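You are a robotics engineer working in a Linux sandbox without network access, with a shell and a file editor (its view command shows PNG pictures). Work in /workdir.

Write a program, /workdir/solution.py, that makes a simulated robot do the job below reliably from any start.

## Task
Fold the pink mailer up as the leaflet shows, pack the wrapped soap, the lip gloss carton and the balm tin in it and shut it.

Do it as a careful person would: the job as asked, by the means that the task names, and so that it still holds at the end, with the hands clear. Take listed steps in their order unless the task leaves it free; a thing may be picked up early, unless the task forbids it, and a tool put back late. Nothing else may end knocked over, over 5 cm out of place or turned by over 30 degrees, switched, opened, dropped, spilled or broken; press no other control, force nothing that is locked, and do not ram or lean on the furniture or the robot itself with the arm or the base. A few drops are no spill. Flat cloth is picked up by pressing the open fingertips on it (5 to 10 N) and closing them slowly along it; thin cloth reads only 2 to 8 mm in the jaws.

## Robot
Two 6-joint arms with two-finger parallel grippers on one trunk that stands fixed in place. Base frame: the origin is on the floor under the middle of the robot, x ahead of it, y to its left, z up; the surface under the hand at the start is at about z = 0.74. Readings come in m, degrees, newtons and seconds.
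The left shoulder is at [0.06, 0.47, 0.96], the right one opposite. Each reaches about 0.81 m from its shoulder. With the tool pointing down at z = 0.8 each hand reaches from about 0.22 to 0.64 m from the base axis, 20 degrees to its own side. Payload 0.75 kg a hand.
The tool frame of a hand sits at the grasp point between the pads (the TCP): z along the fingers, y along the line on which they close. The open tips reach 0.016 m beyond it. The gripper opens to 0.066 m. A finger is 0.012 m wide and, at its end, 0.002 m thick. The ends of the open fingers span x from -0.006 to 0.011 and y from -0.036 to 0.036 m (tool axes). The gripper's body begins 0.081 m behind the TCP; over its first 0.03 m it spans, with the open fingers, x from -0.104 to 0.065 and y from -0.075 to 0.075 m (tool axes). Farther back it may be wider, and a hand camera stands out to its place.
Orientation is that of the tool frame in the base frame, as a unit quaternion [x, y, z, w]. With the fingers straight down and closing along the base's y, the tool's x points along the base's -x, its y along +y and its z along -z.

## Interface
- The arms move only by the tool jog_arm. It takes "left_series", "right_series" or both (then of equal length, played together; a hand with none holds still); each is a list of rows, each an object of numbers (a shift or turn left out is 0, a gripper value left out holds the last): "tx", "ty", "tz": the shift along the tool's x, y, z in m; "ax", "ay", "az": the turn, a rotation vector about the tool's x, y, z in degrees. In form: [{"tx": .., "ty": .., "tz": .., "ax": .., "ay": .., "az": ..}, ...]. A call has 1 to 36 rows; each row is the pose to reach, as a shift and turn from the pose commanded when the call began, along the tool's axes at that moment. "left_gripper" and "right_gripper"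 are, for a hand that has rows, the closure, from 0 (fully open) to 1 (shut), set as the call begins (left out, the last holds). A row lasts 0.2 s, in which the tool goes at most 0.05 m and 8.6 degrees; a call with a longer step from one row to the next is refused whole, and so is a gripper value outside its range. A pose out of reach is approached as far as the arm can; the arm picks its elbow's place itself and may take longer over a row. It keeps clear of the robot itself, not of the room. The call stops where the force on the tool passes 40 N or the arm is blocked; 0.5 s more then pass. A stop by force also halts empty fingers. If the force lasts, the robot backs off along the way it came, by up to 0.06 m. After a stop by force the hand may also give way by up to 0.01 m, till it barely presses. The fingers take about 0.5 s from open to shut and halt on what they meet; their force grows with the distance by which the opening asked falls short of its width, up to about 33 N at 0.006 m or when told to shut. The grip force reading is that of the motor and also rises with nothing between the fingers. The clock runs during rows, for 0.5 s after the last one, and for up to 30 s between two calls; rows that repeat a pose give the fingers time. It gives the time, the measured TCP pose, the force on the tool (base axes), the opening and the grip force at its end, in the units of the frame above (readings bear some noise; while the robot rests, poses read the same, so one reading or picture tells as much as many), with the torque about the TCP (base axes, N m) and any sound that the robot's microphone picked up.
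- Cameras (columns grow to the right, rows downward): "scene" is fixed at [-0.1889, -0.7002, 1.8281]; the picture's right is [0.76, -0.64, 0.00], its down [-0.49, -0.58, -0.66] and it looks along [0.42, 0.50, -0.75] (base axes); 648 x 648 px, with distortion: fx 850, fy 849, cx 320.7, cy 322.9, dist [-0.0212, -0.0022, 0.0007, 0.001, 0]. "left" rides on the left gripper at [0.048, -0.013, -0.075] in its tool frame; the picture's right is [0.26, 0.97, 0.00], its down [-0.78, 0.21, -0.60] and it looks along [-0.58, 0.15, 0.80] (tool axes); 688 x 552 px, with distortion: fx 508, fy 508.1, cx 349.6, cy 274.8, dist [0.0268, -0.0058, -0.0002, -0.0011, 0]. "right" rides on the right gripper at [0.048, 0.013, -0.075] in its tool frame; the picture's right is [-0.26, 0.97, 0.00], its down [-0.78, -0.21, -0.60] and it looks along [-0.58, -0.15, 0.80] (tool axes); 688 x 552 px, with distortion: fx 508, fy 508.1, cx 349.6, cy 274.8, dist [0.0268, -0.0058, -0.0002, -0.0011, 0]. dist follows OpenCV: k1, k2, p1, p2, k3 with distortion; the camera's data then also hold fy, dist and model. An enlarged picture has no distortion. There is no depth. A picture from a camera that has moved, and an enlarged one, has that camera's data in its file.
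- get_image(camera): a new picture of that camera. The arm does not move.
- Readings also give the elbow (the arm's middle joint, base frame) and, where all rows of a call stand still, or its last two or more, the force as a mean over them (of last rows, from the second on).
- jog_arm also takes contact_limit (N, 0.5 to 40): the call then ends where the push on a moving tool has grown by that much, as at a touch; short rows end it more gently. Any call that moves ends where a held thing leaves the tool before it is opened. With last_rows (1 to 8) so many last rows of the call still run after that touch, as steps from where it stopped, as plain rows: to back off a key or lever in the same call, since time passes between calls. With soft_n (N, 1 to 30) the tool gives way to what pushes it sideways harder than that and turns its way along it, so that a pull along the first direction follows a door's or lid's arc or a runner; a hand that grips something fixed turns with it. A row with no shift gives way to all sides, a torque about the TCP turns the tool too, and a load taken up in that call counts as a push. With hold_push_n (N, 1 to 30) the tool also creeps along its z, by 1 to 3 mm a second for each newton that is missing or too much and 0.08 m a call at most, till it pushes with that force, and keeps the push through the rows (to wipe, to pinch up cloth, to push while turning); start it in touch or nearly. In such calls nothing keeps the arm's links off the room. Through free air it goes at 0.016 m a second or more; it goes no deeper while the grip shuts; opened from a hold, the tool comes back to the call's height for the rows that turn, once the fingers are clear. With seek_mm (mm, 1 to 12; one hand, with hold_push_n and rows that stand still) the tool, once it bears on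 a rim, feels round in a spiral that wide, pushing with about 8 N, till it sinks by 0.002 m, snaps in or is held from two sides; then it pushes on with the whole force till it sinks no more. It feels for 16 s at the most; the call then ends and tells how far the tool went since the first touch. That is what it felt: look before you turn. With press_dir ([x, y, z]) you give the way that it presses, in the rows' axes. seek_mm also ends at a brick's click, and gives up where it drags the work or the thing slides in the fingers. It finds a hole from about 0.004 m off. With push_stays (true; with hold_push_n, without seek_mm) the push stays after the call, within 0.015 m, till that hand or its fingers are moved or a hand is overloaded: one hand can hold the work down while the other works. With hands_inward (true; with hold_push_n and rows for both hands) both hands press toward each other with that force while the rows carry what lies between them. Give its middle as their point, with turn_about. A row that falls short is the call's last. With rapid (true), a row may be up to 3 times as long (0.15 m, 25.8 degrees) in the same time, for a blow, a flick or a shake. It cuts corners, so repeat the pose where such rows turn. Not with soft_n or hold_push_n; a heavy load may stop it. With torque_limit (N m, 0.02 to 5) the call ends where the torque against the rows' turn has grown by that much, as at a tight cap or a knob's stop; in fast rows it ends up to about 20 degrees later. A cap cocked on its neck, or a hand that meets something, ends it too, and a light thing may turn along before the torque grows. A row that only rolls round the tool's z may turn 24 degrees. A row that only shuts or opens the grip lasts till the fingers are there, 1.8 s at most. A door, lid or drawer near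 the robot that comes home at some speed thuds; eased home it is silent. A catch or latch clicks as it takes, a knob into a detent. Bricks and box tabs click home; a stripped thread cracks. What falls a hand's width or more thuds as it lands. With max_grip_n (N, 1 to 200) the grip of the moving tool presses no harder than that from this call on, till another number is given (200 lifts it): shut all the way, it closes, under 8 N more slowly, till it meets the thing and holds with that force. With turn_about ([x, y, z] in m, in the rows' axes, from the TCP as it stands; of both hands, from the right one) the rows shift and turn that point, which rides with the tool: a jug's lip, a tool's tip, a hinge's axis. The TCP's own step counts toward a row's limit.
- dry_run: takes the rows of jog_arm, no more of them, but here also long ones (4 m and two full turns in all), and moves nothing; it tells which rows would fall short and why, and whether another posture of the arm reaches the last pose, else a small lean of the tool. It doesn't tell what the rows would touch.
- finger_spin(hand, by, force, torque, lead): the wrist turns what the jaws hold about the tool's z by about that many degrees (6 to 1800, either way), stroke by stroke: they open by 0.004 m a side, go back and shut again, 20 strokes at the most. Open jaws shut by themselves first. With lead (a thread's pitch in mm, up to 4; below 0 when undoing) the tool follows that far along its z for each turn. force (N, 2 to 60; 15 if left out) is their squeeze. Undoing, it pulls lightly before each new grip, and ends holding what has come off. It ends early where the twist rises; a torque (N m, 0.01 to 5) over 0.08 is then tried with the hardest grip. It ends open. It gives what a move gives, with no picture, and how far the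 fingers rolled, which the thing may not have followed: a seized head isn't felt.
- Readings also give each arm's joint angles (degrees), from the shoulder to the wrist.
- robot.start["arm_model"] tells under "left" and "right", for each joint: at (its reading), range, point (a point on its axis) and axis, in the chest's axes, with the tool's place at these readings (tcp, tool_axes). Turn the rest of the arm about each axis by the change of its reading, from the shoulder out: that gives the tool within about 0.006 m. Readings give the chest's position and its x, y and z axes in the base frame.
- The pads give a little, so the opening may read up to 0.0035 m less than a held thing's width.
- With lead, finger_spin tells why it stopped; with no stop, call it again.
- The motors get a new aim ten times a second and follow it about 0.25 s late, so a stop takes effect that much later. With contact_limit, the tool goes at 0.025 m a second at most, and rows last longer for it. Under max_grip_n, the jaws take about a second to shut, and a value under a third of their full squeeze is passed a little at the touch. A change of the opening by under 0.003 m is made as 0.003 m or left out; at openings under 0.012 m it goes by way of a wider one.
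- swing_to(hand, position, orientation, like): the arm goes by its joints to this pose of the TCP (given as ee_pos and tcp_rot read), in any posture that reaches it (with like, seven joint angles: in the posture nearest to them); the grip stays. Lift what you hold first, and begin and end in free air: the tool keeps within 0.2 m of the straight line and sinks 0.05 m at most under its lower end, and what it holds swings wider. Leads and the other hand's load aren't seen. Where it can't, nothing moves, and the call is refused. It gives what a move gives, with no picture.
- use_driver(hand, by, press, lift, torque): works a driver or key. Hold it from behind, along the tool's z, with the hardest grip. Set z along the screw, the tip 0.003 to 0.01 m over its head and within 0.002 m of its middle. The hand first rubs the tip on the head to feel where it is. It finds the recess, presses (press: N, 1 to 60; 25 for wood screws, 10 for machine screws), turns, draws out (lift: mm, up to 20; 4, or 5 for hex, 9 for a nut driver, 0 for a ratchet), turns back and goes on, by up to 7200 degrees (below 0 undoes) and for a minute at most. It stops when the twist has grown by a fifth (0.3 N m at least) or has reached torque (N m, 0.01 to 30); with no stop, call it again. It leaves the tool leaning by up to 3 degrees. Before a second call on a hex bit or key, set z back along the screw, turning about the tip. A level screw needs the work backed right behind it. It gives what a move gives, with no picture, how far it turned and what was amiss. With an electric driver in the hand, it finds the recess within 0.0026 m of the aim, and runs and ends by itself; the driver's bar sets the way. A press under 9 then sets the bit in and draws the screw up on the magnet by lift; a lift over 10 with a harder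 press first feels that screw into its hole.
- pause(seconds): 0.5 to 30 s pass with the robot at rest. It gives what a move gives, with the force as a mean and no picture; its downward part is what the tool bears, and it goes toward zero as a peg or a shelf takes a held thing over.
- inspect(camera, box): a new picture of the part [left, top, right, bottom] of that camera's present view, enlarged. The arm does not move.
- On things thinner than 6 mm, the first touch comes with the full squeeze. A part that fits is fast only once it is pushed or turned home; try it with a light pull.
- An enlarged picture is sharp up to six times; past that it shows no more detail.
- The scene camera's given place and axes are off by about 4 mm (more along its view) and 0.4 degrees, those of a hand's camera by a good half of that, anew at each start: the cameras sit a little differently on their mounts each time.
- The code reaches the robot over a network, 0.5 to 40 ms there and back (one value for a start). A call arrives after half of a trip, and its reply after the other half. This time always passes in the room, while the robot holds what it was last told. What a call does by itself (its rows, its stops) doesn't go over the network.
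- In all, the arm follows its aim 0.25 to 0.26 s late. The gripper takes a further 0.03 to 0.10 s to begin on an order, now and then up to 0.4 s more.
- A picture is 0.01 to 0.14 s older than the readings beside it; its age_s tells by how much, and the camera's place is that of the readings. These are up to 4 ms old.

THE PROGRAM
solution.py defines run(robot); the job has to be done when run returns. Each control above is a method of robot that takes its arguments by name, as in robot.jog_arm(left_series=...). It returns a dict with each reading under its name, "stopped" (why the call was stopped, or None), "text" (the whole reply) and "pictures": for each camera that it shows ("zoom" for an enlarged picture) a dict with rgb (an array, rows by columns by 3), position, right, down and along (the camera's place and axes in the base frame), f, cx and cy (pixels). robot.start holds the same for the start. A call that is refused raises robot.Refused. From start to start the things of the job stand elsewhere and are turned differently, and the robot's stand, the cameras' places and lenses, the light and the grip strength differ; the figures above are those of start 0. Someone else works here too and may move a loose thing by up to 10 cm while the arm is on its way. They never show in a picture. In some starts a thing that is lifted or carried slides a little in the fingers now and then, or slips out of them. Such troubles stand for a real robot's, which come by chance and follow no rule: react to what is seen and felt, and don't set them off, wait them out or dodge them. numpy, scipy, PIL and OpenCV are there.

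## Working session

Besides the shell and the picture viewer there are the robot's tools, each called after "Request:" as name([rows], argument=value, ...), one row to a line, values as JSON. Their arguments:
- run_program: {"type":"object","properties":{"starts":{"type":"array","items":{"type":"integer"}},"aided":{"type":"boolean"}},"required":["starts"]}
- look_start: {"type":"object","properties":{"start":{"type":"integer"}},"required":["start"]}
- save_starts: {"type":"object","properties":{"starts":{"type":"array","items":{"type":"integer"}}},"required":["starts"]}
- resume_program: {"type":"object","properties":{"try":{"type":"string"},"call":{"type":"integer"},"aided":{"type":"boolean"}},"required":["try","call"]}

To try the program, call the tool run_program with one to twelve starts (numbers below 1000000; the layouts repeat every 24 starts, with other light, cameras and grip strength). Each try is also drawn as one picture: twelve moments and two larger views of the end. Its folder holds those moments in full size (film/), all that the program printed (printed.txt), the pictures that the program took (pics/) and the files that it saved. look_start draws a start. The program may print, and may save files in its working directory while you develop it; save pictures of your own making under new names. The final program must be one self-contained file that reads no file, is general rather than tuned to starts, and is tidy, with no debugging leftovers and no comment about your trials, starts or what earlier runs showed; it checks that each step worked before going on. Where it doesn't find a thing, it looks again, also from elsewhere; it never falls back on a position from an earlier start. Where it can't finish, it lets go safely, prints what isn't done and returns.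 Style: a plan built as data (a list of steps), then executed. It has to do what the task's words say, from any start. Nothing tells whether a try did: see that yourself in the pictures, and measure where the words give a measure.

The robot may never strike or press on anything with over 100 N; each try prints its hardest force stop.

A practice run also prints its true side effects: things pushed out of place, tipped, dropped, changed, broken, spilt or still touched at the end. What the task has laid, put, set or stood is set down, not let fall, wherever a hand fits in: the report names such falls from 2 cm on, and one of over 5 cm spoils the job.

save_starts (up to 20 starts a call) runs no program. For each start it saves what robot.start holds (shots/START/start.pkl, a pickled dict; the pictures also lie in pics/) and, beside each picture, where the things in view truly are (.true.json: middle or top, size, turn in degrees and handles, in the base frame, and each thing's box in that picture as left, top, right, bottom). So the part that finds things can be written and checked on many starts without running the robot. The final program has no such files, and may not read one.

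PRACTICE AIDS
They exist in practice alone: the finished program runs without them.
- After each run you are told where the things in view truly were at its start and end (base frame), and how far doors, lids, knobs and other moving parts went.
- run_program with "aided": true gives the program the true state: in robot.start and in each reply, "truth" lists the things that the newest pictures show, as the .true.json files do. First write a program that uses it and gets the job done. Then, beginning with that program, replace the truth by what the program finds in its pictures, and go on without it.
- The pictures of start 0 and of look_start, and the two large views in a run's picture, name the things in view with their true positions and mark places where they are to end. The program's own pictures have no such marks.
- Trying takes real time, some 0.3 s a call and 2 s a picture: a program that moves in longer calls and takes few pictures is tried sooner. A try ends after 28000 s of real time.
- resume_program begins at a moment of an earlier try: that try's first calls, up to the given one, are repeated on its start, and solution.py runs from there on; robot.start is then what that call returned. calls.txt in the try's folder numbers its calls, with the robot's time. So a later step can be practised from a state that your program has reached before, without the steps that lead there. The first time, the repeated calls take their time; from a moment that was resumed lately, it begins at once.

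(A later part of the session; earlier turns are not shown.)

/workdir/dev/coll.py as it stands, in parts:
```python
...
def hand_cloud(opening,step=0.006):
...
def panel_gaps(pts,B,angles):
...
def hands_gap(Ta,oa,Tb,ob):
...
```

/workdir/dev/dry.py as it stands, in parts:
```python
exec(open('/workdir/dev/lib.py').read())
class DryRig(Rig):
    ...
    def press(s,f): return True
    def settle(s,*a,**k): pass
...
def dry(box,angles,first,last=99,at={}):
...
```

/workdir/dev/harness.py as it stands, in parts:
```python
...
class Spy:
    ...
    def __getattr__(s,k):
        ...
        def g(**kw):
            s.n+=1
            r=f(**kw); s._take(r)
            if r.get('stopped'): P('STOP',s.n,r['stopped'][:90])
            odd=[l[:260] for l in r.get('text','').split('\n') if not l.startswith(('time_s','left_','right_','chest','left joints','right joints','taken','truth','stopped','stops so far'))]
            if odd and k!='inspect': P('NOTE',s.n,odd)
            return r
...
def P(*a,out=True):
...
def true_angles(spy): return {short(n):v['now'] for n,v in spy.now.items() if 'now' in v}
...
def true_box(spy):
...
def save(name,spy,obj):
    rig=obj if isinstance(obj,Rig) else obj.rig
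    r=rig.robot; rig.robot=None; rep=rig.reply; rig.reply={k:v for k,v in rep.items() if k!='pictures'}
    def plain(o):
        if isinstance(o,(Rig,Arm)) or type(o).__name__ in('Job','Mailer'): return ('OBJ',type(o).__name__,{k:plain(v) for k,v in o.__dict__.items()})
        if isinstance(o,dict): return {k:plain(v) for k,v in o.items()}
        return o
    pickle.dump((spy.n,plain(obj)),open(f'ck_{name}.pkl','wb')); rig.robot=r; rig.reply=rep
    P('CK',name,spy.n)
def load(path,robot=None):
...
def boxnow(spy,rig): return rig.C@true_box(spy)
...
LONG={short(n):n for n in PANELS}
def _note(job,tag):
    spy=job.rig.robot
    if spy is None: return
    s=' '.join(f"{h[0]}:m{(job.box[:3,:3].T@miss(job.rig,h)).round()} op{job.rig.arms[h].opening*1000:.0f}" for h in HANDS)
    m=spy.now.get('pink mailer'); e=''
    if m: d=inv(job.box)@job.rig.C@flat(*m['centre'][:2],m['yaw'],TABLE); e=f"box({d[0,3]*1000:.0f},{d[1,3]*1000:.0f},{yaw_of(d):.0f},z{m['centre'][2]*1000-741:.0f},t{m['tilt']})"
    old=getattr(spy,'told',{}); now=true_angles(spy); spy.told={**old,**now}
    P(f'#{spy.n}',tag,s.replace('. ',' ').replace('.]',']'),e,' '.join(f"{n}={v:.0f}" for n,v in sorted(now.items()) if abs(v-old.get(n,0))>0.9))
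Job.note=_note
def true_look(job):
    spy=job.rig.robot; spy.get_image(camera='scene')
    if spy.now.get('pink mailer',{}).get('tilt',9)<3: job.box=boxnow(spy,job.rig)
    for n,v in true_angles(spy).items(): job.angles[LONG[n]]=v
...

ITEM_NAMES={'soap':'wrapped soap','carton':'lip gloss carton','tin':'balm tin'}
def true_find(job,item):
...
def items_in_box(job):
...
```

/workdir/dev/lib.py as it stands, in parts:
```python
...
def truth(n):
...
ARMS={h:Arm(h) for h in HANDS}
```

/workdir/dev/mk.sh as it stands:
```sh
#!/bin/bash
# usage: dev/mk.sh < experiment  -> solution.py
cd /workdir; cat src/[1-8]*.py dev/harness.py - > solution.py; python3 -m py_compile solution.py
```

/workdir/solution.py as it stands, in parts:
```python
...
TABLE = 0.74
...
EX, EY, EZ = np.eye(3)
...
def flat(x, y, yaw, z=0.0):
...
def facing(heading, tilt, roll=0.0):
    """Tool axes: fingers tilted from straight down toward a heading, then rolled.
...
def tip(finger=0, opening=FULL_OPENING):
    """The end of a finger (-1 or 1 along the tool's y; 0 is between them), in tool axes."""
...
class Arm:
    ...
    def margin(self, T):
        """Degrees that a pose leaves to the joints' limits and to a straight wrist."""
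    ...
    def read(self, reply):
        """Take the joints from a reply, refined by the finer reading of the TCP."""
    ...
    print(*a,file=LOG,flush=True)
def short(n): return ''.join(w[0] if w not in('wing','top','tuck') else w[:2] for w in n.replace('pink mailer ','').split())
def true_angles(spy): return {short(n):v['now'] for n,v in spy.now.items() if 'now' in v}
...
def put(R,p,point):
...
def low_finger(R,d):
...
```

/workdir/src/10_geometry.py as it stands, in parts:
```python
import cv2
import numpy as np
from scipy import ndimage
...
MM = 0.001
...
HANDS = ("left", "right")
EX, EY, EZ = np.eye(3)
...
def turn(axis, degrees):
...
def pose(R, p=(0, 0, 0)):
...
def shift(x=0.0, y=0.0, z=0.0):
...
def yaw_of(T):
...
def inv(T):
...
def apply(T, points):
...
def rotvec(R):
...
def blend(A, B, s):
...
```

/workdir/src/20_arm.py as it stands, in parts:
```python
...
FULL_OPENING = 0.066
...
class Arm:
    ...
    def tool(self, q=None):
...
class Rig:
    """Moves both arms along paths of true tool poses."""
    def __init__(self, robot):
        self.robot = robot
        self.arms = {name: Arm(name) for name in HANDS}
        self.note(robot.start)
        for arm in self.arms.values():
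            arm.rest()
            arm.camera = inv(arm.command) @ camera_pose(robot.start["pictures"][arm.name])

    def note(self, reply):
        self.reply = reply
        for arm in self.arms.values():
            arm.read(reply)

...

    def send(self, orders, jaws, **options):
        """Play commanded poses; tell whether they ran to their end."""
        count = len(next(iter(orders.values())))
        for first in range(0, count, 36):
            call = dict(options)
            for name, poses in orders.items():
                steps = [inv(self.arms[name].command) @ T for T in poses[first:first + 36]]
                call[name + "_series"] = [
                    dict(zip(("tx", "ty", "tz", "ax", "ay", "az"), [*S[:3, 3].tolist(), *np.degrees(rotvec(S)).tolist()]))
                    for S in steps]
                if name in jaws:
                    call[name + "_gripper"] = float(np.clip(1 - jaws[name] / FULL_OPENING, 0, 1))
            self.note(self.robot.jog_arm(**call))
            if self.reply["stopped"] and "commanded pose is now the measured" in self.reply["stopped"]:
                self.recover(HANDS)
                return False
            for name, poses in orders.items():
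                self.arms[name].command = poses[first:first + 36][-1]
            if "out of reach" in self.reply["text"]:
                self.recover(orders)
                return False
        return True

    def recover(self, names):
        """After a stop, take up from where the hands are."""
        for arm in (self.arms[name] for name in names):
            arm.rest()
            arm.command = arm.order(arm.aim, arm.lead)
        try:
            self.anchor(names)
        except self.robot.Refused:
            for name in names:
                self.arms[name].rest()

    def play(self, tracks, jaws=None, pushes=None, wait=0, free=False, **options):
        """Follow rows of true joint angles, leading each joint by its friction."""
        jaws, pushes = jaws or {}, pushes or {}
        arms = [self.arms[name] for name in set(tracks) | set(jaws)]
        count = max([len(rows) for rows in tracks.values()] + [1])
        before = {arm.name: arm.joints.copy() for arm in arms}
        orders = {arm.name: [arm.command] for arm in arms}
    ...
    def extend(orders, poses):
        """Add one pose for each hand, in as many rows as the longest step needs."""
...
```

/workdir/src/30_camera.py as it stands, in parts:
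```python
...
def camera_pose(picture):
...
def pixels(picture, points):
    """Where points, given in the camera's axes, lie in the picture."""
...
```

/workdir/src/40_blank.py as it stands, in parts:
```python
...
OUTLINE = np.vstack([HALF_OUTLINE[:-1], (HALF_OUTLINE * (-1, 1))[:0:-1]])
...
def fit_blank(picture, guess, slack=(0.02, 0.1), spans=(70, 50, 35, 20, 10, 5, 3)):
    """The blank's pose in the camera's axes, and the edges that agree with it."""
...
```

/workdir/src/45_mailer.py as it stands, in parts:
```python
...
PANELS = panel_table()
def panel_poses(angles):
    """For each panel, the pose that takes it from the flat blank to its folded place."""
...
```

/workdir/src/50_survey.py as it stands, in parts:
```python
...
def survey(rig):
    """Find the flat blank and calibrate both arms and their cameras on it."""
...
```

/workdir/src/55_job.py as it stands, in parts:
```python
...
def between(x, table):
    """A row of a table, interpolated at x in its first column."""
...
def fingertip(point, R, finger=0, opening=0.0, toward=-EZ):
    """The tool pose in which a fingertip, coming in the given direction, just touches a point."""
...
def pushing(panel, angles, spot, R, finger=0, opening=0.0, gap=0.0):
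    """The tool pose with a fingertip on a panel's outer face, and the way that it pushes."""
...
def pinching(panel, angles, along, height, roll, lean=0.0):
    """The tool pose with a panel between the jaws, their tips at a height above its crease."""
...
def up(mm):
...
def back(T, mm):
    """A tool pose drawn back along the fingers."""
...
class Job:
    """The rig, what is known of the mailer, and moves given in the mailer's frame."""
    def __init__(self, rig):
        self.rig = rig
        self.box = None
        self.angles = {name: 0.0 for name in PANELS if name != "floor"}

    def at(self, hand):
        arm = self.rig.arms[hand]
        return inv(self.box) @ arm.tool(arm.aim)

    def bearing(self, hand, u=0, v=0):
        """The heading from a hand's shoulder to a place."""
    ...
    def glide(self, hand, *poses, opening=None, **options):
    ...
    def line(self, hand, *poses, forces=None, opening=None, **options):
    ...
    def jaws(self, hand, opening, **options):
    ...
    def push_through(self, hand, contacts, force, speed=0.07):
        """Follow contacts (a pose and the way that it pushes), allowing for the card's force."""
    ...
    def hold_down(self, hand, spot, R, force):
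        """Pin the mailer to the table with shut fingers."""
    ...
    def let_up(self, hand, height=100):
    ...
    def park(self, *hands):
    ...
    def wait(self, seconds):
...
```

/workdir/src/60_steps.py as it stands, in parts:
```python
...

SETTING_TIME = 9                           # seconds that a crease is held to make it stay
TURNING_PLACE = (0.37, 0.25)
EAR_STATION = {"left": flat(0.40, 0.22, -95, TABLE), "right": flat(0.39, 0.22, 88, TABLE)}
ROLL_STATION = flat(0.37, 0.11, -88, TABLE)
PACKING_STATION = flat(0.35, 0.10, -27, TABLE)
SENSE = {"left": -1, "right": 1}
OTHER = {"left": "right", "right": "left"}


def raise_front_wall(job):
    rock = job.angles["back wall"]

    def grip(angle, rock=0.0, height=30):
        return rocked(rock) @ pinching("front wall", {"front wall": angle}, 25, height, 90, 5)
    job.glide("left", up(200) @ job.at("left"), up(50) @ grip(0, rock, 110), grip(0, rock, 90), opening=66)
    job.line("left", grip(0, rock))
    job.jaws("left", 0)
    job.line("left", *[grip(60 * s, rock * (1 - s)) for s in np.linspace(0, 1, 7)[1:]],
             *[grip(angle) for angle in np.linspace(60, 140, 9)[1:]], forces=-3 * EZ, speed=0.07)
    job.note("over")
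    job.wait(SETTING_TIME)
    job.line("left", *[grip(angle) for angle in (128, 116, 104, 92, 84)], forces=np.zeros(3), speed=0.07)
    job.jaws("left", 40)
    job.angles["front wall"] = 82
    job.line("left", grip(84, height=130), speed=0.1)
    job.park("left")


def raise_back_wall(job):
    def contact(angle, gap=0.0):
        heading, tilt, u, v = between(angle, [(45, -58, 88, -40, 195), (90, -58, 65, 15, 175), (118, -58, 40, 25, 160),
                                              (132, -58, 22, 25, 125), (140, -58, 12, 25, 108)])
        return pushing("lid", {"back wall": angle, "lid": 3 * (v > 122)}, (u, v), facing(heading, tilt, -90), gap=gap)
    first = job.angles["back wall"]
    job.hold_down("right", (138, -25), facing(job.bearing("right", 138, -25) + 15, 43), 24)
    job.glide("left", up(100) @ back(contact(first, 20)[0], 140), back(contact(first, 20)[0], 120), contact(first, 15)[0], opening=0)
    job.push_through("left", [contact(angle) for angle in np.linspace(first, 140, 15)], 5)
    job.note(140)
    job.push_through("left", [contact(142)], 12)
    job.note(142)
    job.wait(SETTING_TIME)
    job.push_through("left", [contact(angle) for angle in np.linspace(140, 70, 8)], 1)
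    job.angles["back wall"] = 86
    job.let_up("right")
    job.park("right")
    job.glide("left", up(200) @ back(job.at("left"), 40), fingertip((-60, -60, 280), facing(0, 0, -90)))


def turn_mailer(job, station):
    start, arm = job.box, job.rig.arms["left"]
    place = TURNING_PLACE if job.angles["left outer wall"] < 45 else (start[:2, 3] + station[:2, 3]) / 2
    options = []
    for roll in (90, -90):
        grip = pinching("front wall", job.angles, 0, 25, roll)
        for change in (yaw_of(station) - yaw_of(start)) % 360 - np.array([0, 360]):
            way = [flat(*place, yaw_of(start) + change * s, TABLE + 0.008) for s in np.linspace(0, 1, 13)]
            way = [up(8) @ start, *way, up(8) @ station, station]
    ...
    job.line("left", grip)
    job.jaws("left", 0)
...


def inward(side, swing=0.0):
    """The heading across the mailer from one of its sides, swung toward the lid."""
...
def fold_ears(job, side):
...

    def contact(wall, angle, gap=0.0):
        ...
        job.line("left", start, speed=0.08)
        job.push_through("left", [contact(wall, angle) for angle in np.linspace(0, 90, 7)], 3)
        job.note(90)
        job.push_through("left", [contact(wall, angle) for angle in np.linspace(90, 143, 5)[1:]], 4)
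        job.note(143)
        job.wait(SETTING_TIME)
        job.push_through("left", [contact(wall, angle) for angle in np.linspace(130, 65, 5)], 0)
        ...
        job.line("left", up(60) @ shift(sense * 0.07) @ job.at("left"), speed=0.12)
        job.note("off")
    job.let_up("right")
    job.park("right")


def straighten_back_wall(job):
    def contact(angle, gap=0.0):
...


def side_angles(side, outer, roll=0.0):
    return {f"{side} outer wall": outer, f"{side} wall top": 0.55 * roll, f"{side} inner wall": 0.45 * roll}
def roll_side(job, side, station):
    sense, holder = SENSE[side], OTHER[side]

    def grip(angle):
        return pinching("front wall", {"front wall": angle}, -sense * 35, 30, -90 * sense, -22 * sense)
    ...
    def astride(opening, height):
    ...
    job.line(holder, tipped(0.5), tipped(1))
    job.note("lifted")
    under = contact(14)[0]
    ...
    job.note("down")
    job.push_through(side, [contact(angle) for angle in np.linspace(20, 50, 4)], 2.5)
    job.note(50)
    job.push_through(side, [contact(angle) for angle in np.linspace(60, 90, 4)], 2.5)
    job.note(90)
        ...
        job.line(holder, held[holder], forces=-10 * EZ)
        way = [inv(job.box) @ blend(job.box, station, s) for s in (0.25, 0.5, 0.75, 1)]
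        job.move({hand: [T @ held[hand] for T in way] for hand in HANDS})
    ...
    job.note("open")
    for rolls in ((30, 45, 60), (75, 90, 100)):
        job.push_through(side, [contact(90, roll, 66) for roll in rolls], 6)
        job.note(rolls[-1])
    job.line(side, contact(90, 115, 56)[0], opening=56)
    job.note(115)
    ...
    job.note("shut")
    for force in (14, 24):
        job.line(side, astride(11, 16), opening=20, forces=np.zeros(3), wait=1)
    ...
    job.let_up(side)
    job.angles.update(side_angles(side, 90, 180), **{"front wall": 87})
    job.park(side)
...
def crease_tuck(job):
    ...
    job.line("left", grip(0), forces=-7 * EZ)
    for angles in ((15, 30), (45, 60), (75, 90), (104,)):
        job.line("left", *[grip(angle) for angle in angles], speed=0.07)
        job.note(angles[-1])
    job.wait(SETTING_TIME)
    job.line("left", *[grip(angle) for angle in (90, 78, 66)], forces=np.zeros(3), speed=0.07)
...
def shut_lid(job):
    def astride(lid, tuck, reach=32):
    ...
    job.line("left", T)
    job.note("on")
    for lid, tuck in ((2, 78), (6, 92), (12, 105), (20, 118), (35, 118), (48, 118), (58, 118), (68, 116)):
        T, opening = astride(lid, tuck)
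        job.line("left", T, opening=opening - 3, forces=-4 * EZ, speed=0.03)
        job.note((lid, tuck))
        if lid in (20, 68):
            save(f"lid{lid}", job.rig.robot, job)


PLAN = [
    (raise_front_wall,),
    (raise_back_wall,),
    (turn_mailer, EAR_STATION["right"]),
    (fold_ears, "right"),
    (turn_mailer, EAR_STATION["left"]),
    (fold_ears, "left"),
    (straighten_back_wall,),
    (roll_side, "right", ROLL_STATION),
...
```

View /workdir/runs/050_start9/pics/472_zoom.png

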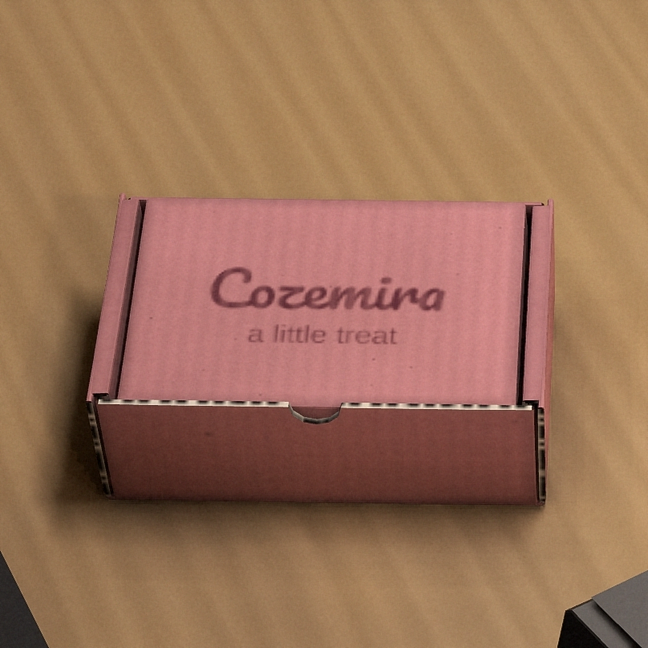

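```bash
cd /workdir; for r in 025 026 027; do echo == $r; sed -n '/^def run/,$p' runs/${r}_start9/solution.py | cut -c1-260 | head -12; head -14 runs/${r}_start9/printed.txt | cut -c1-170; done; python3 - <<'E'
exec(open('/workdir/dev/lib.py').read())
L=ARMS['left']
for n in range(24):
    t=truth(n)['pink mailer']; B=flat(*t['centre'][:2],t['yaw'],TABLE); d=-EX
    def Hr(roll,a,z,op):
        R=facing(180,a,roll); return B@put(R,np.array([-0.136,0.192,0])+d*(0.004-0.066)+(0,0,z),tip(low_finger(R,-d),op))
    print(n,[round(min(L.margin(Hr(r,a,z,.066)) for a,z in((-2,0),(-2,0.04),(30,0)))) for r in (90,-90)],end='; ')
E
```

```text
== 025
def run(robot):
    spy,rig=load('024_start9/ck_over.pkl',robot)
    unhold(rig,'right',0.09); rig.glide({'right':parked('right')}); unhold(rig,'left',0.1)
    rig.picture('scene'); B=boxnow(spy,rig); show(spy,'free'); h='left'; L=rig.arms[h]
    roll=best_roll(rig,h,lambda r:[wallgrip(B,-35,25,t,r) for t in(45,90,135)]); P(roll,[L.margin(wallgrip(B,-35,25,t,roll)) for t in(45,90,135)])
    G=lambda t,r=25,dz=0:wallgrip(B,-35,r,t,roll,0,dz)
    def st(tag): show(spy,f'{tag} {miss(rig,h)} {L.opening} {rig.reply[h+"_grasp_force"]}')
    rig.glide({h:G(45,100)},jaws={h:0.04}); rig.line({h:G(45,25)},free=True); st('at')
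    rig.jaws({h:0}); st('grip'); t0=45
    def to(t,speed=0.08):
        nonlocal t0
        rig.line({h:[G(a,dz=-1) for a in np.linspace(t0,t,6)[1:]]},speed=speed); t0=t; st(t)
STOP 79 stopped in row 12 (right hand): the force on the tool passed its limit at 40 N (the readin
Traceback (most recent call last):
  File "solution.py", line 845, in run
    unhold(rig,'right',0.09); rig.glide({'right':parked('right')}); unhold(rig,'left',0.1)
    ~~~~~~^^^^^^^^^^^^^^^^^^
  File "solution.py", line 835, in unhold
    a=rig.arms[h]; a.push=np.zeros(3); rig.line({h:shift(z=up)@a.tool(a.aim)})
                                       ~~~~~~~~^^^^^^^^^^^^^^^^^^^^^^^^^^^^^^^
  File "solution.py", line 319, in line
    return self.play(tracks, **options)
== 026
def run(robot):
    spy,rig=load('023_start9/ck_a.pkl',robot); rig.picture('scene'); B=boxnow(spy,rig); h='left'; L=rig.arms[h]
    B=pinch2(spy,rig,B,(144,-86),0,'rfe',angles=(15,30,40,50),press=12,force=6,look=False,gap=5)
    B=pinch2(spy,rig,B,(140,-86),0,'rfe',angles=(15,30,40,50),press=12,force=6,look=False,gap=8)
    rig.picture('scene'); B=boxnow(spy,rig); show(spy,'free')
    N='right front ear'
    roll=best_roll(rig,h,lambda r:[edgegrip(B,N,{N:t},-88,20,r) for t in(65,90,135)]); P(roll,[L.margin(edgegrip(B,N,{N:t},-88,20,roll)) for t in(45,65,90,135)])
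    G=lambda t,r=20,dz=0:edgegrip(B,N,{N:t},-88,r,roll,0,dz)
    def st(tag): show(spy,f'{tag} {miss(rig,h)} {L.opening} {rig.reply[h+"_grasp_force"]}')
    t0=65
    rig.glide({h:G(t0,100)},jaws={h:0.066}); rig.line({h:G(t0,20)},free=True); st('at')
    rig.jaws({h:0}); st('grip')
down [-61.5   4.6] [4.  2.3] 15.5 0.0656 0.0 9.7 [0.38, 0.2]
pinch [-61.1   4.6] [1.  2.6] -0.1 0.0621 4.0 10.2 [0.38, 0.199]
15 [-57.8   5.4] [-8.  18.4] -0.7 0.0515 4.8 22.2 [0.378, 0.205]
30 [-59.1   6.2] [-15.4  30.9] 0.2 0.0502 5.8 36.9 [0.377, 0.206]
40 [-61.7   7.3] [-23.1  37.4] 1.4 0.049 6.6 44.9 [0.376, 0.207]
50 [-62.4   7.7] [-29.5  43.9] 20.0 0.049 5.7 54.7 [0.375, 0.207]
#62 up ([0.374, 0.208, 0.78], -52.0, 6) fw=-4 rfe=23
NOTE 63 ['left hand out of reach, approached as far as the arm can: row 17 (row 17: joint 6 at its end (1 is at the shoulder); short by 0.006 m and 4.0 degrees)']
NOTE 65 ['left hand out of reach, approached as far as the arm can: row 2 (row 2: joint 6 at its end (1 is at the shoulder); short by 0.01 m and 5.0 degrees)']
down [-57.    4.6] [8.5 2.2] 11.1 0.0656 0.1 5.5 [0.373, 0.206]
pinch [-55.4   4.4] [-4.8  2.4] 0.5 0.0506 3.4 0.1 [0.373, 0.204]
15 [-56.2   5.4] [-7.6 17.9] -1.0 0.0502 4.3 16.9 [0.373, 0.204]
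30 [-57.4   6.3] [-13.7  31. ] -0.6 0.0502 3.6 31.8 [0.373, 0.205]
40 [-60.6   7.1] [-21.9  37.7] 1.1 0.0493 5.7 40.1 [0.369, 0.205]
== 027
def run(robot):
    spy,rig=load('023_start9/ck_a.pkl',robot); rig.picture('scene'); B=boxnow(spy,rig)
    drag(spy,rig,B,flat(0.365,0.165,-30,B[2,3])); rig.glide({'right':parked('right')}); rig.picture('scene'); B=boxnow(spy,rig); show(spy,'dragged'); rig.B=B; save('drag',spy,rig)
    B=pinch2(spy,rig,B,(-136,192),180,'llwi',angles=(10,20,30,40),press=18,force=9,gap=4)
    rig.picture('scene'); show(spy,'end'); save('wing',spy,rig)
tilt {'left': 0, 'right': 50}
dz {'left': np.float64(0.3955698034477573), 'right': np.float64(1.3506836095385735)}
#55 drag [-0.1  1.  -0.1] [ 6.2 -5.1 -0.6] [9.9 9.4 0.1] [  2.6 -12.6  14.3] ([0.375, 0.194, 0.742], -48.0, 0) rfe=10
#56 drag [-0.1  0.3 -0.1] [ 2.9 -3.6 -0.6] [ 9.4  7.7 -0.1] [  3.2 -12.7  14.8] ([0.371, 0.186, 0.742], -45.0, 0) rfe=10
#59 dragged ([0.37, 0.186, 0.742], -45.0, 0) 
CK drag 59
relook 43 [-2.6  0.9  0.7] [-0.2 -0.4 -0.2]
relook 45 [ 0.2 -0.2  2.7] [-0.4 -0.6 -0. ]
down [-62.8   3.5] [3.1 1.2] 21.5 0.0659 0.2 0.0 [0.37, 0.186]
pinch [-57.2   2.9] [0.1 1.4] 19.0 0.0573 6.6 0.0 [0.371, 0.187]
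10 [-57.3   3.3] [-1.5 13.1] 19.4 0.0566 7.2 12.5 [0.371, 0.187]
20 [-57.4   3.8] [-4.8 22.8] 19.2 0.056 7.0 23.3 [0.371, 0.187]
30 [-56.9   4.2] [-9.5 31.5] 19.2 0.0547 6.3 33.7 [0.371, 0.187]
40 [-54.4   4.9] [-15.6  38.2] 19.5 0.0512 7.3 42.4 [0.371, 0.186]
0 [-90, -90]; 1 [-5, -3]; 2 [14, 7]; 3 [17, 12]; 4 [21, 15]; 5 [5, -4]; 6 [-6, -3]; 7 [3, 4]; 8 [18, 17]; 9 [8, 10]; 10 [26, 23]; 11 [5, 6]; 12 [24, 10]; 13 [25, 26]; 14 [18, 19]; 15 [-5, -2]; 16 [-90, -6]; 17 [16, 17]; 18 [17, 7]; 19 [10, 10]; 20 [-90, -90]; 21 [25, 20]; 22 [26, 18]; 23 [-90, -6]; 
```

```bash
cd /workdir; cat > /tmp/a.py <<'E'
exec(open('/workdir/dev/lib.py').read())
A={n:0.0 for n in PANELS if n!='floor'}
for s in HANDS: A.update({f'{s} front ear':90,f'{s} back ear':90})
A.update({'front wall':90,'back wall':88,'left lid wing':20})
def test(table,side,B,roll=90,v=-8):
    sense=SENSE[side]; out=[]
    axes=lambda tilt,lean: turn(EX, lean) @ facing(inward(side), tilt, roll * sense)
    for outer,r,op in ((15,0,0),(45,0,0),(60,0,0),(75,0,0),(90,0,0),(90,16,66),(90,30,66),(90,45,66),(90,60,66),(90,80,66),(90,100,66),(90,115,56)):
        R=axes(*between(outer+r,table)); a={**A,**side_angles(side,outer,r)}
        T=B@pushing(f"{side} inner wall",side_angles(side,outer,r),(sense*207,v),R,int(np.sign(-sense*R[0,1])),op)[0]
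        c,names=hand_cloud(round(op*MM,3)); g=panel_gaps(apply(T,c),B,a)
        k=min((g[n].min(),n) for n in (f'{side} lid wing','lid','tuck flap'))
        H=B@pinching("front wall", {"front wall": 91}, -sense * 35, 30, -90 * sense, -22 * sense)
        out.append(f"{k[0]*1000:.0f}{names[g[k[1]].argmin()][0]}/{ARMS[side].margin(T):.0f}/{hands_gap(T,op*MM,H,0.003)}")
    print(side,roll,*out)
old=[(15, 46, 0), (45, 55, 0), (90, 36, 0), (135, 22, 10), (180, 12, 22)]
test(old,'right',ROLL_STATION); test(old,'left',ROLL_STATION); test(old,'left',ROLL_STATION,-90)
new=[(15, 46, 0), (45, 58, 0), (90, 46, 8), (135, 30, 22), (180, 12, 26)]
test(new,'left',ROLL_STATION,v=-14);test(new,'right',ROLL_STATION,v=-14)
E
python3 /tmp/a.py
```

```text
right 90 91r/29/222 77f/35/192 61c/30/165 46c/28/136 42c/31/107 45c/28/94 45b/29/83 31b/31/70 21b/30/60 6b/27/45 8b/25/33 7b/23/28
left 90 86r/39/222 68f/39/192 49f/40/165 29c/37/136 23c/32/107 33c/26/94 38f/22/83 31b/18/70 21b/13/59 6b/10/45 8b/9/33 7b/7/27
left -90 88r/38/222 69f/37/192 50f/30/165 34c/15/136 27c/-3/107 24c/-4/94 22c/-15/82 19c/-6/70 16c/9/59 18c/9/44 22c/8/32 23c/7/28
left 90 88r/38/222 73f/38/191 55f/37/165 42c/37/136 36c/31/106 43c/23/94 42f/14/84 40f/4/74 32b/-3/64 22b/3/46 23b/7/31 19b/7/28
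right 90 94r/29/222 82f/35/191 70f/31/165 57c/24/136 48b/19/106 46b/13/94 46b/9/84 42b/8/74 32b/15/64 22b/26/46 23b/26/31 22b/24/27
```

```bash
cd /workdir; cp src/60_steps.py /tmp/old_steps.py; python3 - <<'E'
s=open('src/60_steps.py').read()
a=s.index('SETTING_TIME'); b=s.index('def raise_front_wall')
s=s[:a]+'''SETTING_TIME = 9                           # seconds that a crease is held to make it stay
SENSE = {"left": -1, "right": 1}
OTHER = {"left": "right", "right": "left"}

# Where the mailer lies for each part of the work, so that both hands reach it: x, y and yaw.
WALL_STATION = (0.37, 0.185, -45)
TURNING_PLACE = (0.37, 0.25)
EAR_STATION = {"left": (0.40, 0.22, -95), "right": (0.39, 0.22, 88)}
ROLL_STATION = (0.37, 0.11, -88)
PACKING_STATION = (0.35, 0.10, -27)


def drag_blank(job):
    """Slide the flat blank to its station under two fingertips, clear of what lies around it."""
    start, goal, arm = job.box, job.place(WALL_STATION), job.rig.arms["left"]

    def corners(T):
        return apply(T, np.insert(OUTLINE, 2, 0, 1))
    far, aside = max(corners(start)[:, 0].max(), 0.62), max(0, -0.01 - corners(start)[:, 1].min())
    way = [blend(shift(-0.15 * aside, aside) @ start, goal, s) for s in np.linspace(0, 1, 9)]
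    way = [start] + [shift(min(0, far - corners(T)[:, 0].max()), max(0, -0.015 - corners(T)[:, 1].min())) @ T for T in way]
    touch = max((fingertip((-118, 91, 3), facing(heading, 0), opening=52) for heading in (-43, 137)),
                key=lambda touch: min(arm.margin(T @ touch) for T in way))
    job.glide("left", up(120) @ touch, up(40) @ touch, opening=52)
    job.confirm()
    job.line("left", up(6) @ touch, free=True)
    job.line("left", up(-4) @ touch, speed=0.02)
    job.rig.press({"left": 16})
    touch = up((arm.tool(arm.aim)[2, 3] - (start @ touch)[2, 3]) / MM) @ touch
    way = [T @ touch for T in way]
    pulls = [B[:3, 3] - A[:3, 3] for A, B in zip(way, way[1:])]
    job.rig.line({"left": way[1:]}, forces={"left": [5 * pull / (np.linalg.norm(pull) + 0.004) - 16 * EZ for pull in pulls]})
    job.box = goal
    job.let_up("left")


def lift_wing(job):
    """Pinch the left wing between its edge and the lid, and bend it up far enough to get a finger under it."""
    def span(angle, height, opening):
        R = facing(180, angle, roll)
        return pose(R, np.array([-74, 192, height]) * MM - R @ tip(int(np.sign(R[0, 1])), opening * MM))
    arm = job.rig.arms["left"]
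    roll = -90
    job.glide("left", span(-2, 120, 66), span(-2, 40, 66), opening=66)
    job.confirm()
    job.look_closely("left")
    job.line("left", span(-2, 8, 66), free=True)
    job.rig.settle("left")
    job.look_closely("left")
    job.line("left", span(-2, 1, 66), speed=0.012)
    job.rig.press({"left": 18})
    height = 1 + (job.at("left")[2, 3] - span(-2, 1, 66)[2, 3]) / MM
    job.line("left", span(-2, height, 61), opening=0, max_grip_n=9, wait=2, speed=0.012)
    job.note("pinch")
    job.line("left", *[span(angle, height, 61) for angle in (10, 20, 30, 40)], speed=0.03)
    job.note("bent")
    held = arm.opening > 40 * MM
    job.line("left", span(40, height + 2, 66), forces=np.zeros(3), opening=66, max_grip_n=200, wait=1)
    job.line("left", span(40, 70, 66))
    job.angles["left lid wing"] = 17 * held


def rock_blank(job):
    """Start the back wall's crease by the wing, then lay the lid down so that the floor tips up."""
    def under(u, height):
        R = facing(0, 52, -90)
        return fingertip((u, 194, height), R, -int(np.sign(R[2, 1])), 30)

    def grip(wall, wing=None, lean=None):
        if wing is None:
            wing, lean = between(wall, [(0, 38, 0), (15, 34, -25), (35, 25, -55), (60, 15, -72), (120, 10, -72)])
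        return pinching("left lid wing", {"back wall": wall, "left lid wing": wing}, 194, 30, -90, lean)
    job.hold_down("right", (25, -10), facing(job.bearing("right", 25, -10), 47), 22)
    job.glide("left", under(-150, 60), opening=30)
    job.line("left", under(-150, 3), free=True)
    job.line("left", under(-114, 4))
    job.line("left", grip(0), opening=0, wait=2)
    job.note("gripped")
    walls = np.linspace(0, 105, 17)[1:]
    job.line("left", *map(grip, walls), forces=[3 * panel_poses({"back wall": wall})["lid"][:3, 2] for wall in walls], speed=0.08)
    job.note(105)
    job.line("left", grip(90), grip(75), grip(62), grip(55, 18, -55), grip(50, 20, -40), grip(48, 20, -32),
             forces=np.zeros(3), speed=0.1)
    job.let_up("right", 30)
    job.rig.line({"right": shift(0, -0.2, 0.12) @ job.box @ job.at("right")}, speed=0.15)
    job.line("left", *[grip(wall, 20, -32) for wall in (40, 30, 20, 12)], speed=0.08)
    job.jaws("left", 30)
    job.line("left", back(grip(12, 20, -32), 60), up(200) @ back(grip(12, 20, -32), 60), speed=0.1)
    job.angles["back wall"] = job.rock = 41


'''+s[b:]
s=s.replace('''    rock = job.angles["back wall"]
''','''    rock = job.angles["back wall"]
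''').replace('''job.glide("left", up(200) @ job.at("left"), up(50) @ grip(0, rock, 110)''','''job.glide("left", up(50) @ grip(0, rock, 110)''')
s=s.replace('''    job.angles["front wall"] = 82
''','''    job.angles["front wall"], job.rock = 82, 0
''').replace('''    job.note("over")
    job.wait''','''    job.wait''')
s=s.replace('''    job.note(140)
    job.push_through("left", [contact(142)], 12)
    job.note(142)
''','''    job.push_through("left", [contact(140)], 8)
    job.note(140)
''')
s=s.replace('''    start, arm = job.box, job.rig.arms["left"]
    place''','''    start, station, arm = job.box, job.place(station), job.rig.arms["left"]
    place''').replace("TABLE + 0.008) for s","start[2, 3] + 0.008) for s")
s=s.replace('''        job.push_through("left", [contact(wall, angle) for angle in np.linspace(0, 90, 7)], 3)
        job.note(90)
        job.push_through("left", [contact(wall, angle) for angle in np.linspace(90, 143, 5)[1:]], 4)
        job.note(143)
''','''        job.push_through("left", [contact(wall, angle) for angle in np.linspace(0, 143, 11)], 3.5)
        job.note(143)
''').replace('''        job.note("off")
''','')
a=s.index('def straighten_back_wall'); b=s.index('def side_angles')
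s=s[:a]+'''def straighten_lid(job):
    """Stand the back wall upright and flatten the wing, so that the side walls pass."""
    def grip(wall, wing):
        return pinching("left lid wing", {**job.angles, "back wall": wall, "left lid wing": wing}, 190, 28, -90, -25)
    first = grip(job.angles["back wall"], job.angles["left lid wing"])
    job.hold_down("right", (145, -8), facing(180, 32), 20)
    job.glide("left", up(60) @ back(first, 70), back(first, 60), opening=60)
    job.line("left", first)
    job.jaws("left", 0)
    job.line("left", grip(90, 5), grip(99, -10), grip(99, -27), speed=0.06)
    job.note("pushed")
    job.wait(3)
    job.line("left", grip(96, -12), grip(88, -3), speed=0.05)
    job.jaws("left", 40)
    job.line("left", back(job.at("left"), 70), speed=0.12)
    job.angles.update({"back wall": 87, "left lid wing": 0})
    job.let_up("right")


'''+s[b:]
s=s.replace("(straighten_back_wall,)","(straighten_lid,)")
s=s.replace('''        way = [inv(job.box) @ blend(job.box, station, s)''','''        station = job.place(station)
        way = [inv(job.box) @ blend(job.box, station, s)''')
for t in ('"lifted"','"down"','50','"moved"','"open"','115','"alone"','"shut"'):
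    import re
    s=re.sub(r'\n +job\.note\('+t+r'\)','',s)
s=s.replace('''    job.push_through(side, [contact(angle) for angle in np.linspace(20, 50, 4)], 2.5)
    job.push_through(side, [contact(angle) for angle in np.linspace(60, 90, 4)], 2.5)
''','''    job.push_through(side, [contact(angle) for angle in np.linspace(20, 90, 8)], 2.5)
''').replace('''    for rolls in ((30, 45, 60), (75, 90, 100)):
        job.push_through(side, [contact(90, roll, 66) for roll in rolls], 6)
        job.note(rolls[-1])
''','''    job.push_through(side, [contact(90, roll, 66) for roll in (30, 45, 60, 75, 90, 100)], 6)
    job.note(100)
''')
a=s.index('    for force in (14, 24):'); b=s.index('    job.angles.update(side_angles(side, 90, 180)')
s=s[:a]+'''    for force in (14, 20, 26):
        if job.rig.clicks >= clicks + 2:
            break
        job.line(side, astride(11, 16), opening=20, forces=np.zeros(3), wait=1)
        job.line(side, astride(11, 32))
        job.jaws(side, 0, max_grip_n=force, wait=6)
        job.line(side, astride(11, 14), forces=-force * EZ, speed=0.02)
        job.note(force)
    job.line(side, job.at(side), forces=np.zeros(3))
    job.jaws(side, 26, max_grip_n=200)
    job.line(side, back(astride(11, 16), 80), speed=0.1)
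'''+s[b:]
s=s.replace('''    sense, holder = SENSE[side], OTHER[side]

    def grip(angle):''','''    sense, holder, clicks = SENSE[side], OTHER[side], job.rig.clicks

    def grip(angle):''')
s=s.replace('''    for angles in ((15, 30), (45, 60), (75, 90), (104,)):
        job.line("left", *[grip(angle) for angle in angles], speed=0.07)
        job.note(angles[-1])
''','''    job.line("left", *map(grip, np.linspace(13, 104, 8)), speed=0.07)
''')
a=s.index('    job.note("on")'); b=s.index('PLAN = [')
s=s[:a]+'''    for lid, tuck in ((2, 78), (6, 92), (12, 105), (20, 118), (35, 118), (48, 118), (58, 118), (68, 116)):
        T, opening = astride(lid, tuck)
        job.line("left", T, opening=opening - 3, forces=-4 * EZ, speed=0.03)
    job.note("in")
    for lid, tilt, opening in ((70, 28, 44), (73, 15, 58), (78, 5, 66), (84, 0, 66), (90, 0, 66)):
        R = facing(90, tilt, 90)
        T, way = pushing("lid", {**job.angles, "lid": lid}, (0, 205), R, int(np.sign(R[1, 1])), opening)
        job.line("left", T, opening=opening, forces=way * 5, speed=0.04)
    job.rig.press({"left": 12})
    job.wait(SETTING_TIME)
    job.let_up("left")
    job.angles.update({"lid": 90, "tuck flap": 90})


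'''+s[b:]
s=s.replace('''PLAN = [
''','''PLAN = [
    (drag_blank,),
    (lift_wing,),
    (rock_blank,),
''')
open('src/60_steps.py','w').write(s)

s=open('src/55_job.py').read()
s=s.replace('''        self.box = None
''','''        self.box, self.rock = None, 0.0
''')
s=s.replace('''    def at(self, hand):''','''    def place(self, station):
        return flat(*station, self.box[2, 3])

    def look_closely(self, hand):
        """Refine the flat blank's place with a hand's camera."""
        arm, picture = self.rig.arms[hand], self.rig.picture(hand)
        camera = arm.tool() @ arm.camera
        seen, match = fit_blank(picture, inv(camera) @ self.box, slack=(0.003, 0.01), spans=(35, 20, 10, 5, 3))
        if len(match[0]) > 25:
            seen, middle = camera @ seen, match[0].mean(0)
            turned = flat(0, 0, yaw_of(seen), self.box[2, 3])
            self.box = shift(*(apply(seen, middle) - apply(turned, middle))[:2]) @ turned

    def confirm(self):
        pass

    def at(self, hand):''')
open('src/55_job.py','w').write(s)

s=open('src/20_arm.py').read()
s=s.replace('''        self.robot = robot
''','''        self.robot, self.clicks = robot, 0
''').replace('''        self.reply = reply
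''','''        self.reply = reply
        self.clicks += sum(line.count("click") for line in reply.get("text", "").splitlines() if line.startswith("heard"))
''')
open('src/20_arm.py','w').write(s)
E
cat > /tmp/t.py <<'E'
exec(open('/workdir/dev/dry.py').read()); save=lambda *a:0
Job.look_closely=lambda *a:0; DryRig.clicks=0
import sys
t=truth(9); Job.find=lambda j,i:(*t[ITEM_NAMES[i]]['centre'][:2],t[ITEM_NAMES[i]]['yaw'])
for n in (0,1,12,15,21,23):
    m=truth(n)['pink mailer']; dry(flat(*m['centre'][:2],m['yaw'],TABLE),{},0,1)
dry(flat(*WALL_STATION,TABLE),{},1,3)
dry(flat(*EAR_STATION['left'],TABLE),dict(bw=76,fw=80,llwi=19,lfe=90,lbe=90,rfe=90,rbe=90),9,10)
E
python3 /tmp/t.py | grep -v seconds
```

```text
0 drag_blank
  drag_blank:28 l n4 free    f-1/lbe=6@3
0 drag_blank
  drag_blank:28 l n4 free    f-1/lbe=6@3
0 drag_blank
  drag_blank:28 l n4 free    f-1/lbe=6@3
0 drag_blank
  drag_blank:28 l n4 free    f-1/lbe=6@3
0 drag_blank
  drag_blank:28 l n4 free    f-1/lbe=6@3
0 drag_blank
  drag_blank:28 l n4 free    f-1/lbe=6@3
1 lift_wing
  lift_wing:49 l n3 free    f1/l=5@2 f-1/llwi=5@2
2 rock_blank
  rock_blank>hold_down:-20 r n24 free margin 8(jS@23)   
  rock_blank>hold_down:-19 r n3 free margin 5(jS@2)   f-1/f=6@2
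  rock_blank>hold_down:-18 r n3  margin 4(jS@2)   
  rock_blank:82 l n16    jump 19 
  rock_blank:84 l n10    jump 24 
  rock_blank>let_up:-14 r n2  margin 7(jS@1)   
  rock_blank:87 r n8  margin -1(jS@3)  jump 14 
  rock_blank:88 l n8     rail/table=3@7
9 straighten_lid
  straighten_lid>hold_down:-19 r n3 free    f-1/row=6@2
```

```bash
cd /workdir; python3 - <<'E'
s=open('src/20_arm.py').read()
a=s.index('    def send('); b=s.index('    def recover')
s=s[:a]+'''    def send(self, orders, jaws, **options):
        """Play commanded poses; tell whether they ran to their end."""
        while any(orders.values()):
            call, played = dict(options), 36
            for name, poses in orders.items():
                steps = [inv(self.arms[name].command) @ T for T in poses[:played]]
                call[name + "_series"] = [
                    dict(zip(("tx", "ty", "tz", "ax", "ay", "az"), [*S[:3, 3].tolist(), *np.degrees(rotvec(S)).tolist()]))
                    for S in steps]
                if name in jaws:
                    call[name + "_gripper"] = float(np.clip(1 - jaws[name] / FULL_OPENING, 0, 1))
            self.note(self.robot.jog_arm(**call))
            stop = self.reply["stopped"] or ""
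            if "held thing left" in stop:
                row = re.search(r"row (\\d+)", stop)
                played = min(int(row.group(1)) if row else 1, len(steps))
                orders = self.rejoin({name: poses[played - 1:] for name, poses in orders.items()})
            elif "commanded pose is now the measured" in stop:
                idle = {name: [arm.command] for name, arm in self.arms.items() if name not in orders and arm.push.any()}
                rows = self.rejoin(idle, moved=[name for name in HANDS if name not in idle])
                if idle:
                    self.send({name: rows[name] for name in idle}, {})
                return False
            elif "out of reach" in self.reply["text"]:
                self.recover(orders)
                return False
            else:
                for name, poses in orders.items():
                    self.arms[name].command = poses[:played][-1]
                orders = {name: poses[played:] for name, poses in orders.items()}
        return True

    def rejoin(self, rest, moved=()):
        """After a stop, the orders that lead both hands back to the rest of their way."""
        kept = {arm: (arm.aim, arm.lead, arm.push) for name, arm in self.arms.items() if name not in moved}
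        count = max([1, *map(len, rest.values())])
        rest = {name: rest.get(name, [arm.command] * count) for name, arm in self.arms.items()}
        self.recover(HANDS)
        for arm, state in kept.items():
            arm.aim, arm.lead, arm.push = state
        orders = {name: [arm.command] for name, arm in self.arms.items()}
        self.extend(orders, {name: poses[0] for name, poses in rest.items()})
        return {name: orders[name][1:] + rest[name][1:] for name in HANDS}

'''+s[b:]
open('src/20_arm.py','w').write(s)
s=open('src/10_geometry.py').read()
s=s.replace('import cv2\n','import re\n\nimport cv2\n',1)
open('src/10_geometry.py','w').write(s)
s=open('src/60_steps.py').read()
s=s.replace('facing(job.bearing("right", 25, -10), 47)','facing(job.bearing("right", 25, -10) + 14, 48)')
open('src/60_steps.py','w').write(s)
h=open('dev/harness.py').read()
a=h.index('def true_look'); b=h.index('ITEM_NAMES=')
h=h[:a]+'''def zoom_on(job,half=0.3):
    spy=job.rig.robot; p=spy.start['pictures']['scene'] if 'pictures' in spy.start and 'scene' in spy.start['pictures'] else job.scene0
    q=apply(inv(camera_pose(p))@job.box,(0,0.04,0.05)); c=pixels(p,q); r=half*p['f']/q[2]
    return spy.inspect(camera='scene',box=[int(np.clip(x,0,648)) for x in (c[0]-r,c[1]-r,c[0]+r,c[1]+r)])['pictures']['zoom']
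def true_look(job,tag=''):
    spy=job.rig.robot; pic=zoom_on(job)
    m=spy.now.get('pink mailer',{})
    if m.get('tilt',9)<3: job.box=boxnow(spy,job.rig)
    for n,v in true_angles(spy).items(): job.angles[LONG[n]]=v
    pickle.dump(dict(pic=pic,box=job.box,angles=dict(job.angles),rock=job.rock,m=m,C=job.rig.C,truth=spy.now),open(f'look_{tag}.pkl','wb'))
def run_steps(spy,job,first,last=99,look=true_look):
    for k,(f,*args) in list(enumerate(PLAN))[first:last]:
        f(job,*args)
        if f.__name__!='raise_back_wall': job.park(*HANDS)
        spy.get_image(camera='scene'); job.note(f'{k} {f.__name__} done')
        if look: look(job,k+1)
        save(str(k+1),spy,job)
def begin(robot):
    spy=Spy(robot); rig=Rig(spy); B,scene,views,spread=survey(rig); spy.get_image(camera='scene')
    rig.C=B@inv(true_box(spy)); P('cal',len(views),round(spread,2),(B[:3,3]-true_box(spy)[:3,3])*1000)
    job=Job(rig); job.box=B; job.scene0={k:v for k,v in scene.items() if k not in('rgb','pink','hue','light')}; true_look(job,0); save('0',spy,job)
    return spy,job
'''+h[b:]
h=h.replace("P('CK',name,spy.n)","P('CK',name,spy.n,out=False)")
h=h.replace("def _note(job,tag):","QUIET=False\ndef _note(job,tag):").replace("if abs(v-old.get(n,0))>0.9))","if abs(v-old.get(n,0))>1.9),out=not QUIET)")
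h=h.replace("if odd and k!='inspect': P('NOTE',s.n,odd)","if odd and k!='inspect': P('NOTE',s.n,odd,out=not QUIET)")
open('dev/harness.py','w').write(h)
E
python3 /tmp/t.py | grep -v seconds | tail -9;  dev/mk.sh <<'E'
def run(robot):
    global QUIET; QUIET=True
    spy,job=begin(robot); run_steps(spy,job,0); items_in_box(job)
E
```

```text
  rock_blank>hold_down:-19 r n3 free margin 5(j2@2)   f-1/f=6@2
  rock_blank>hold_down:-18 r n3  margin 4(j2@2)   
  rock_blank:82 l n16    jump 19 
  rock_blank:84 l n10    jump 24 
  rock_blank>let_up:-14 r n2  margin 8(j2@1)   
  rock_blank:87 r n8  margin 10(jS@1)   
  rock_blank:88 l n8     rail/table=3@7
9 straighten_lid
  straighten_lid>hold_down:-19 r n3 free    f-1/row=6@2
```

```bash
cd /workdir; sed -i 's/job.hold_down("right", (25, -10), facing(job.bearing("right", 25, -10) + 14, 48), 22)/job.hold_down("right", (55, -15), facing(job.bearing("right", 55, -15) + 12, 46), 22)/' src/60_steps.py; python3 /tmp/t.py | grep -v seconds | tail -9 | grep ' r ';  dev/mk.sh <<'E'
def run(robot):
    global QUIET; QUIET=True
    spy,job=begin(robot); run_steps(spy,job,0); items_in_box(job)
E
```

```text
  rock_blank>hold_down:-19 r n3 free margin 8(j2@2)   f-1/f=6@2
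  rock_blank>hold_down:-18 r n3  margin 7(j2@2)   
  rock_blank>let_up:-14 r n2  margin 10(j2@1)   
  rock_blank:87 r n8  margin 9(jS@1)   
  straighten_lid>hold_down:-19 r n3 free    f-1/row=6@2
```

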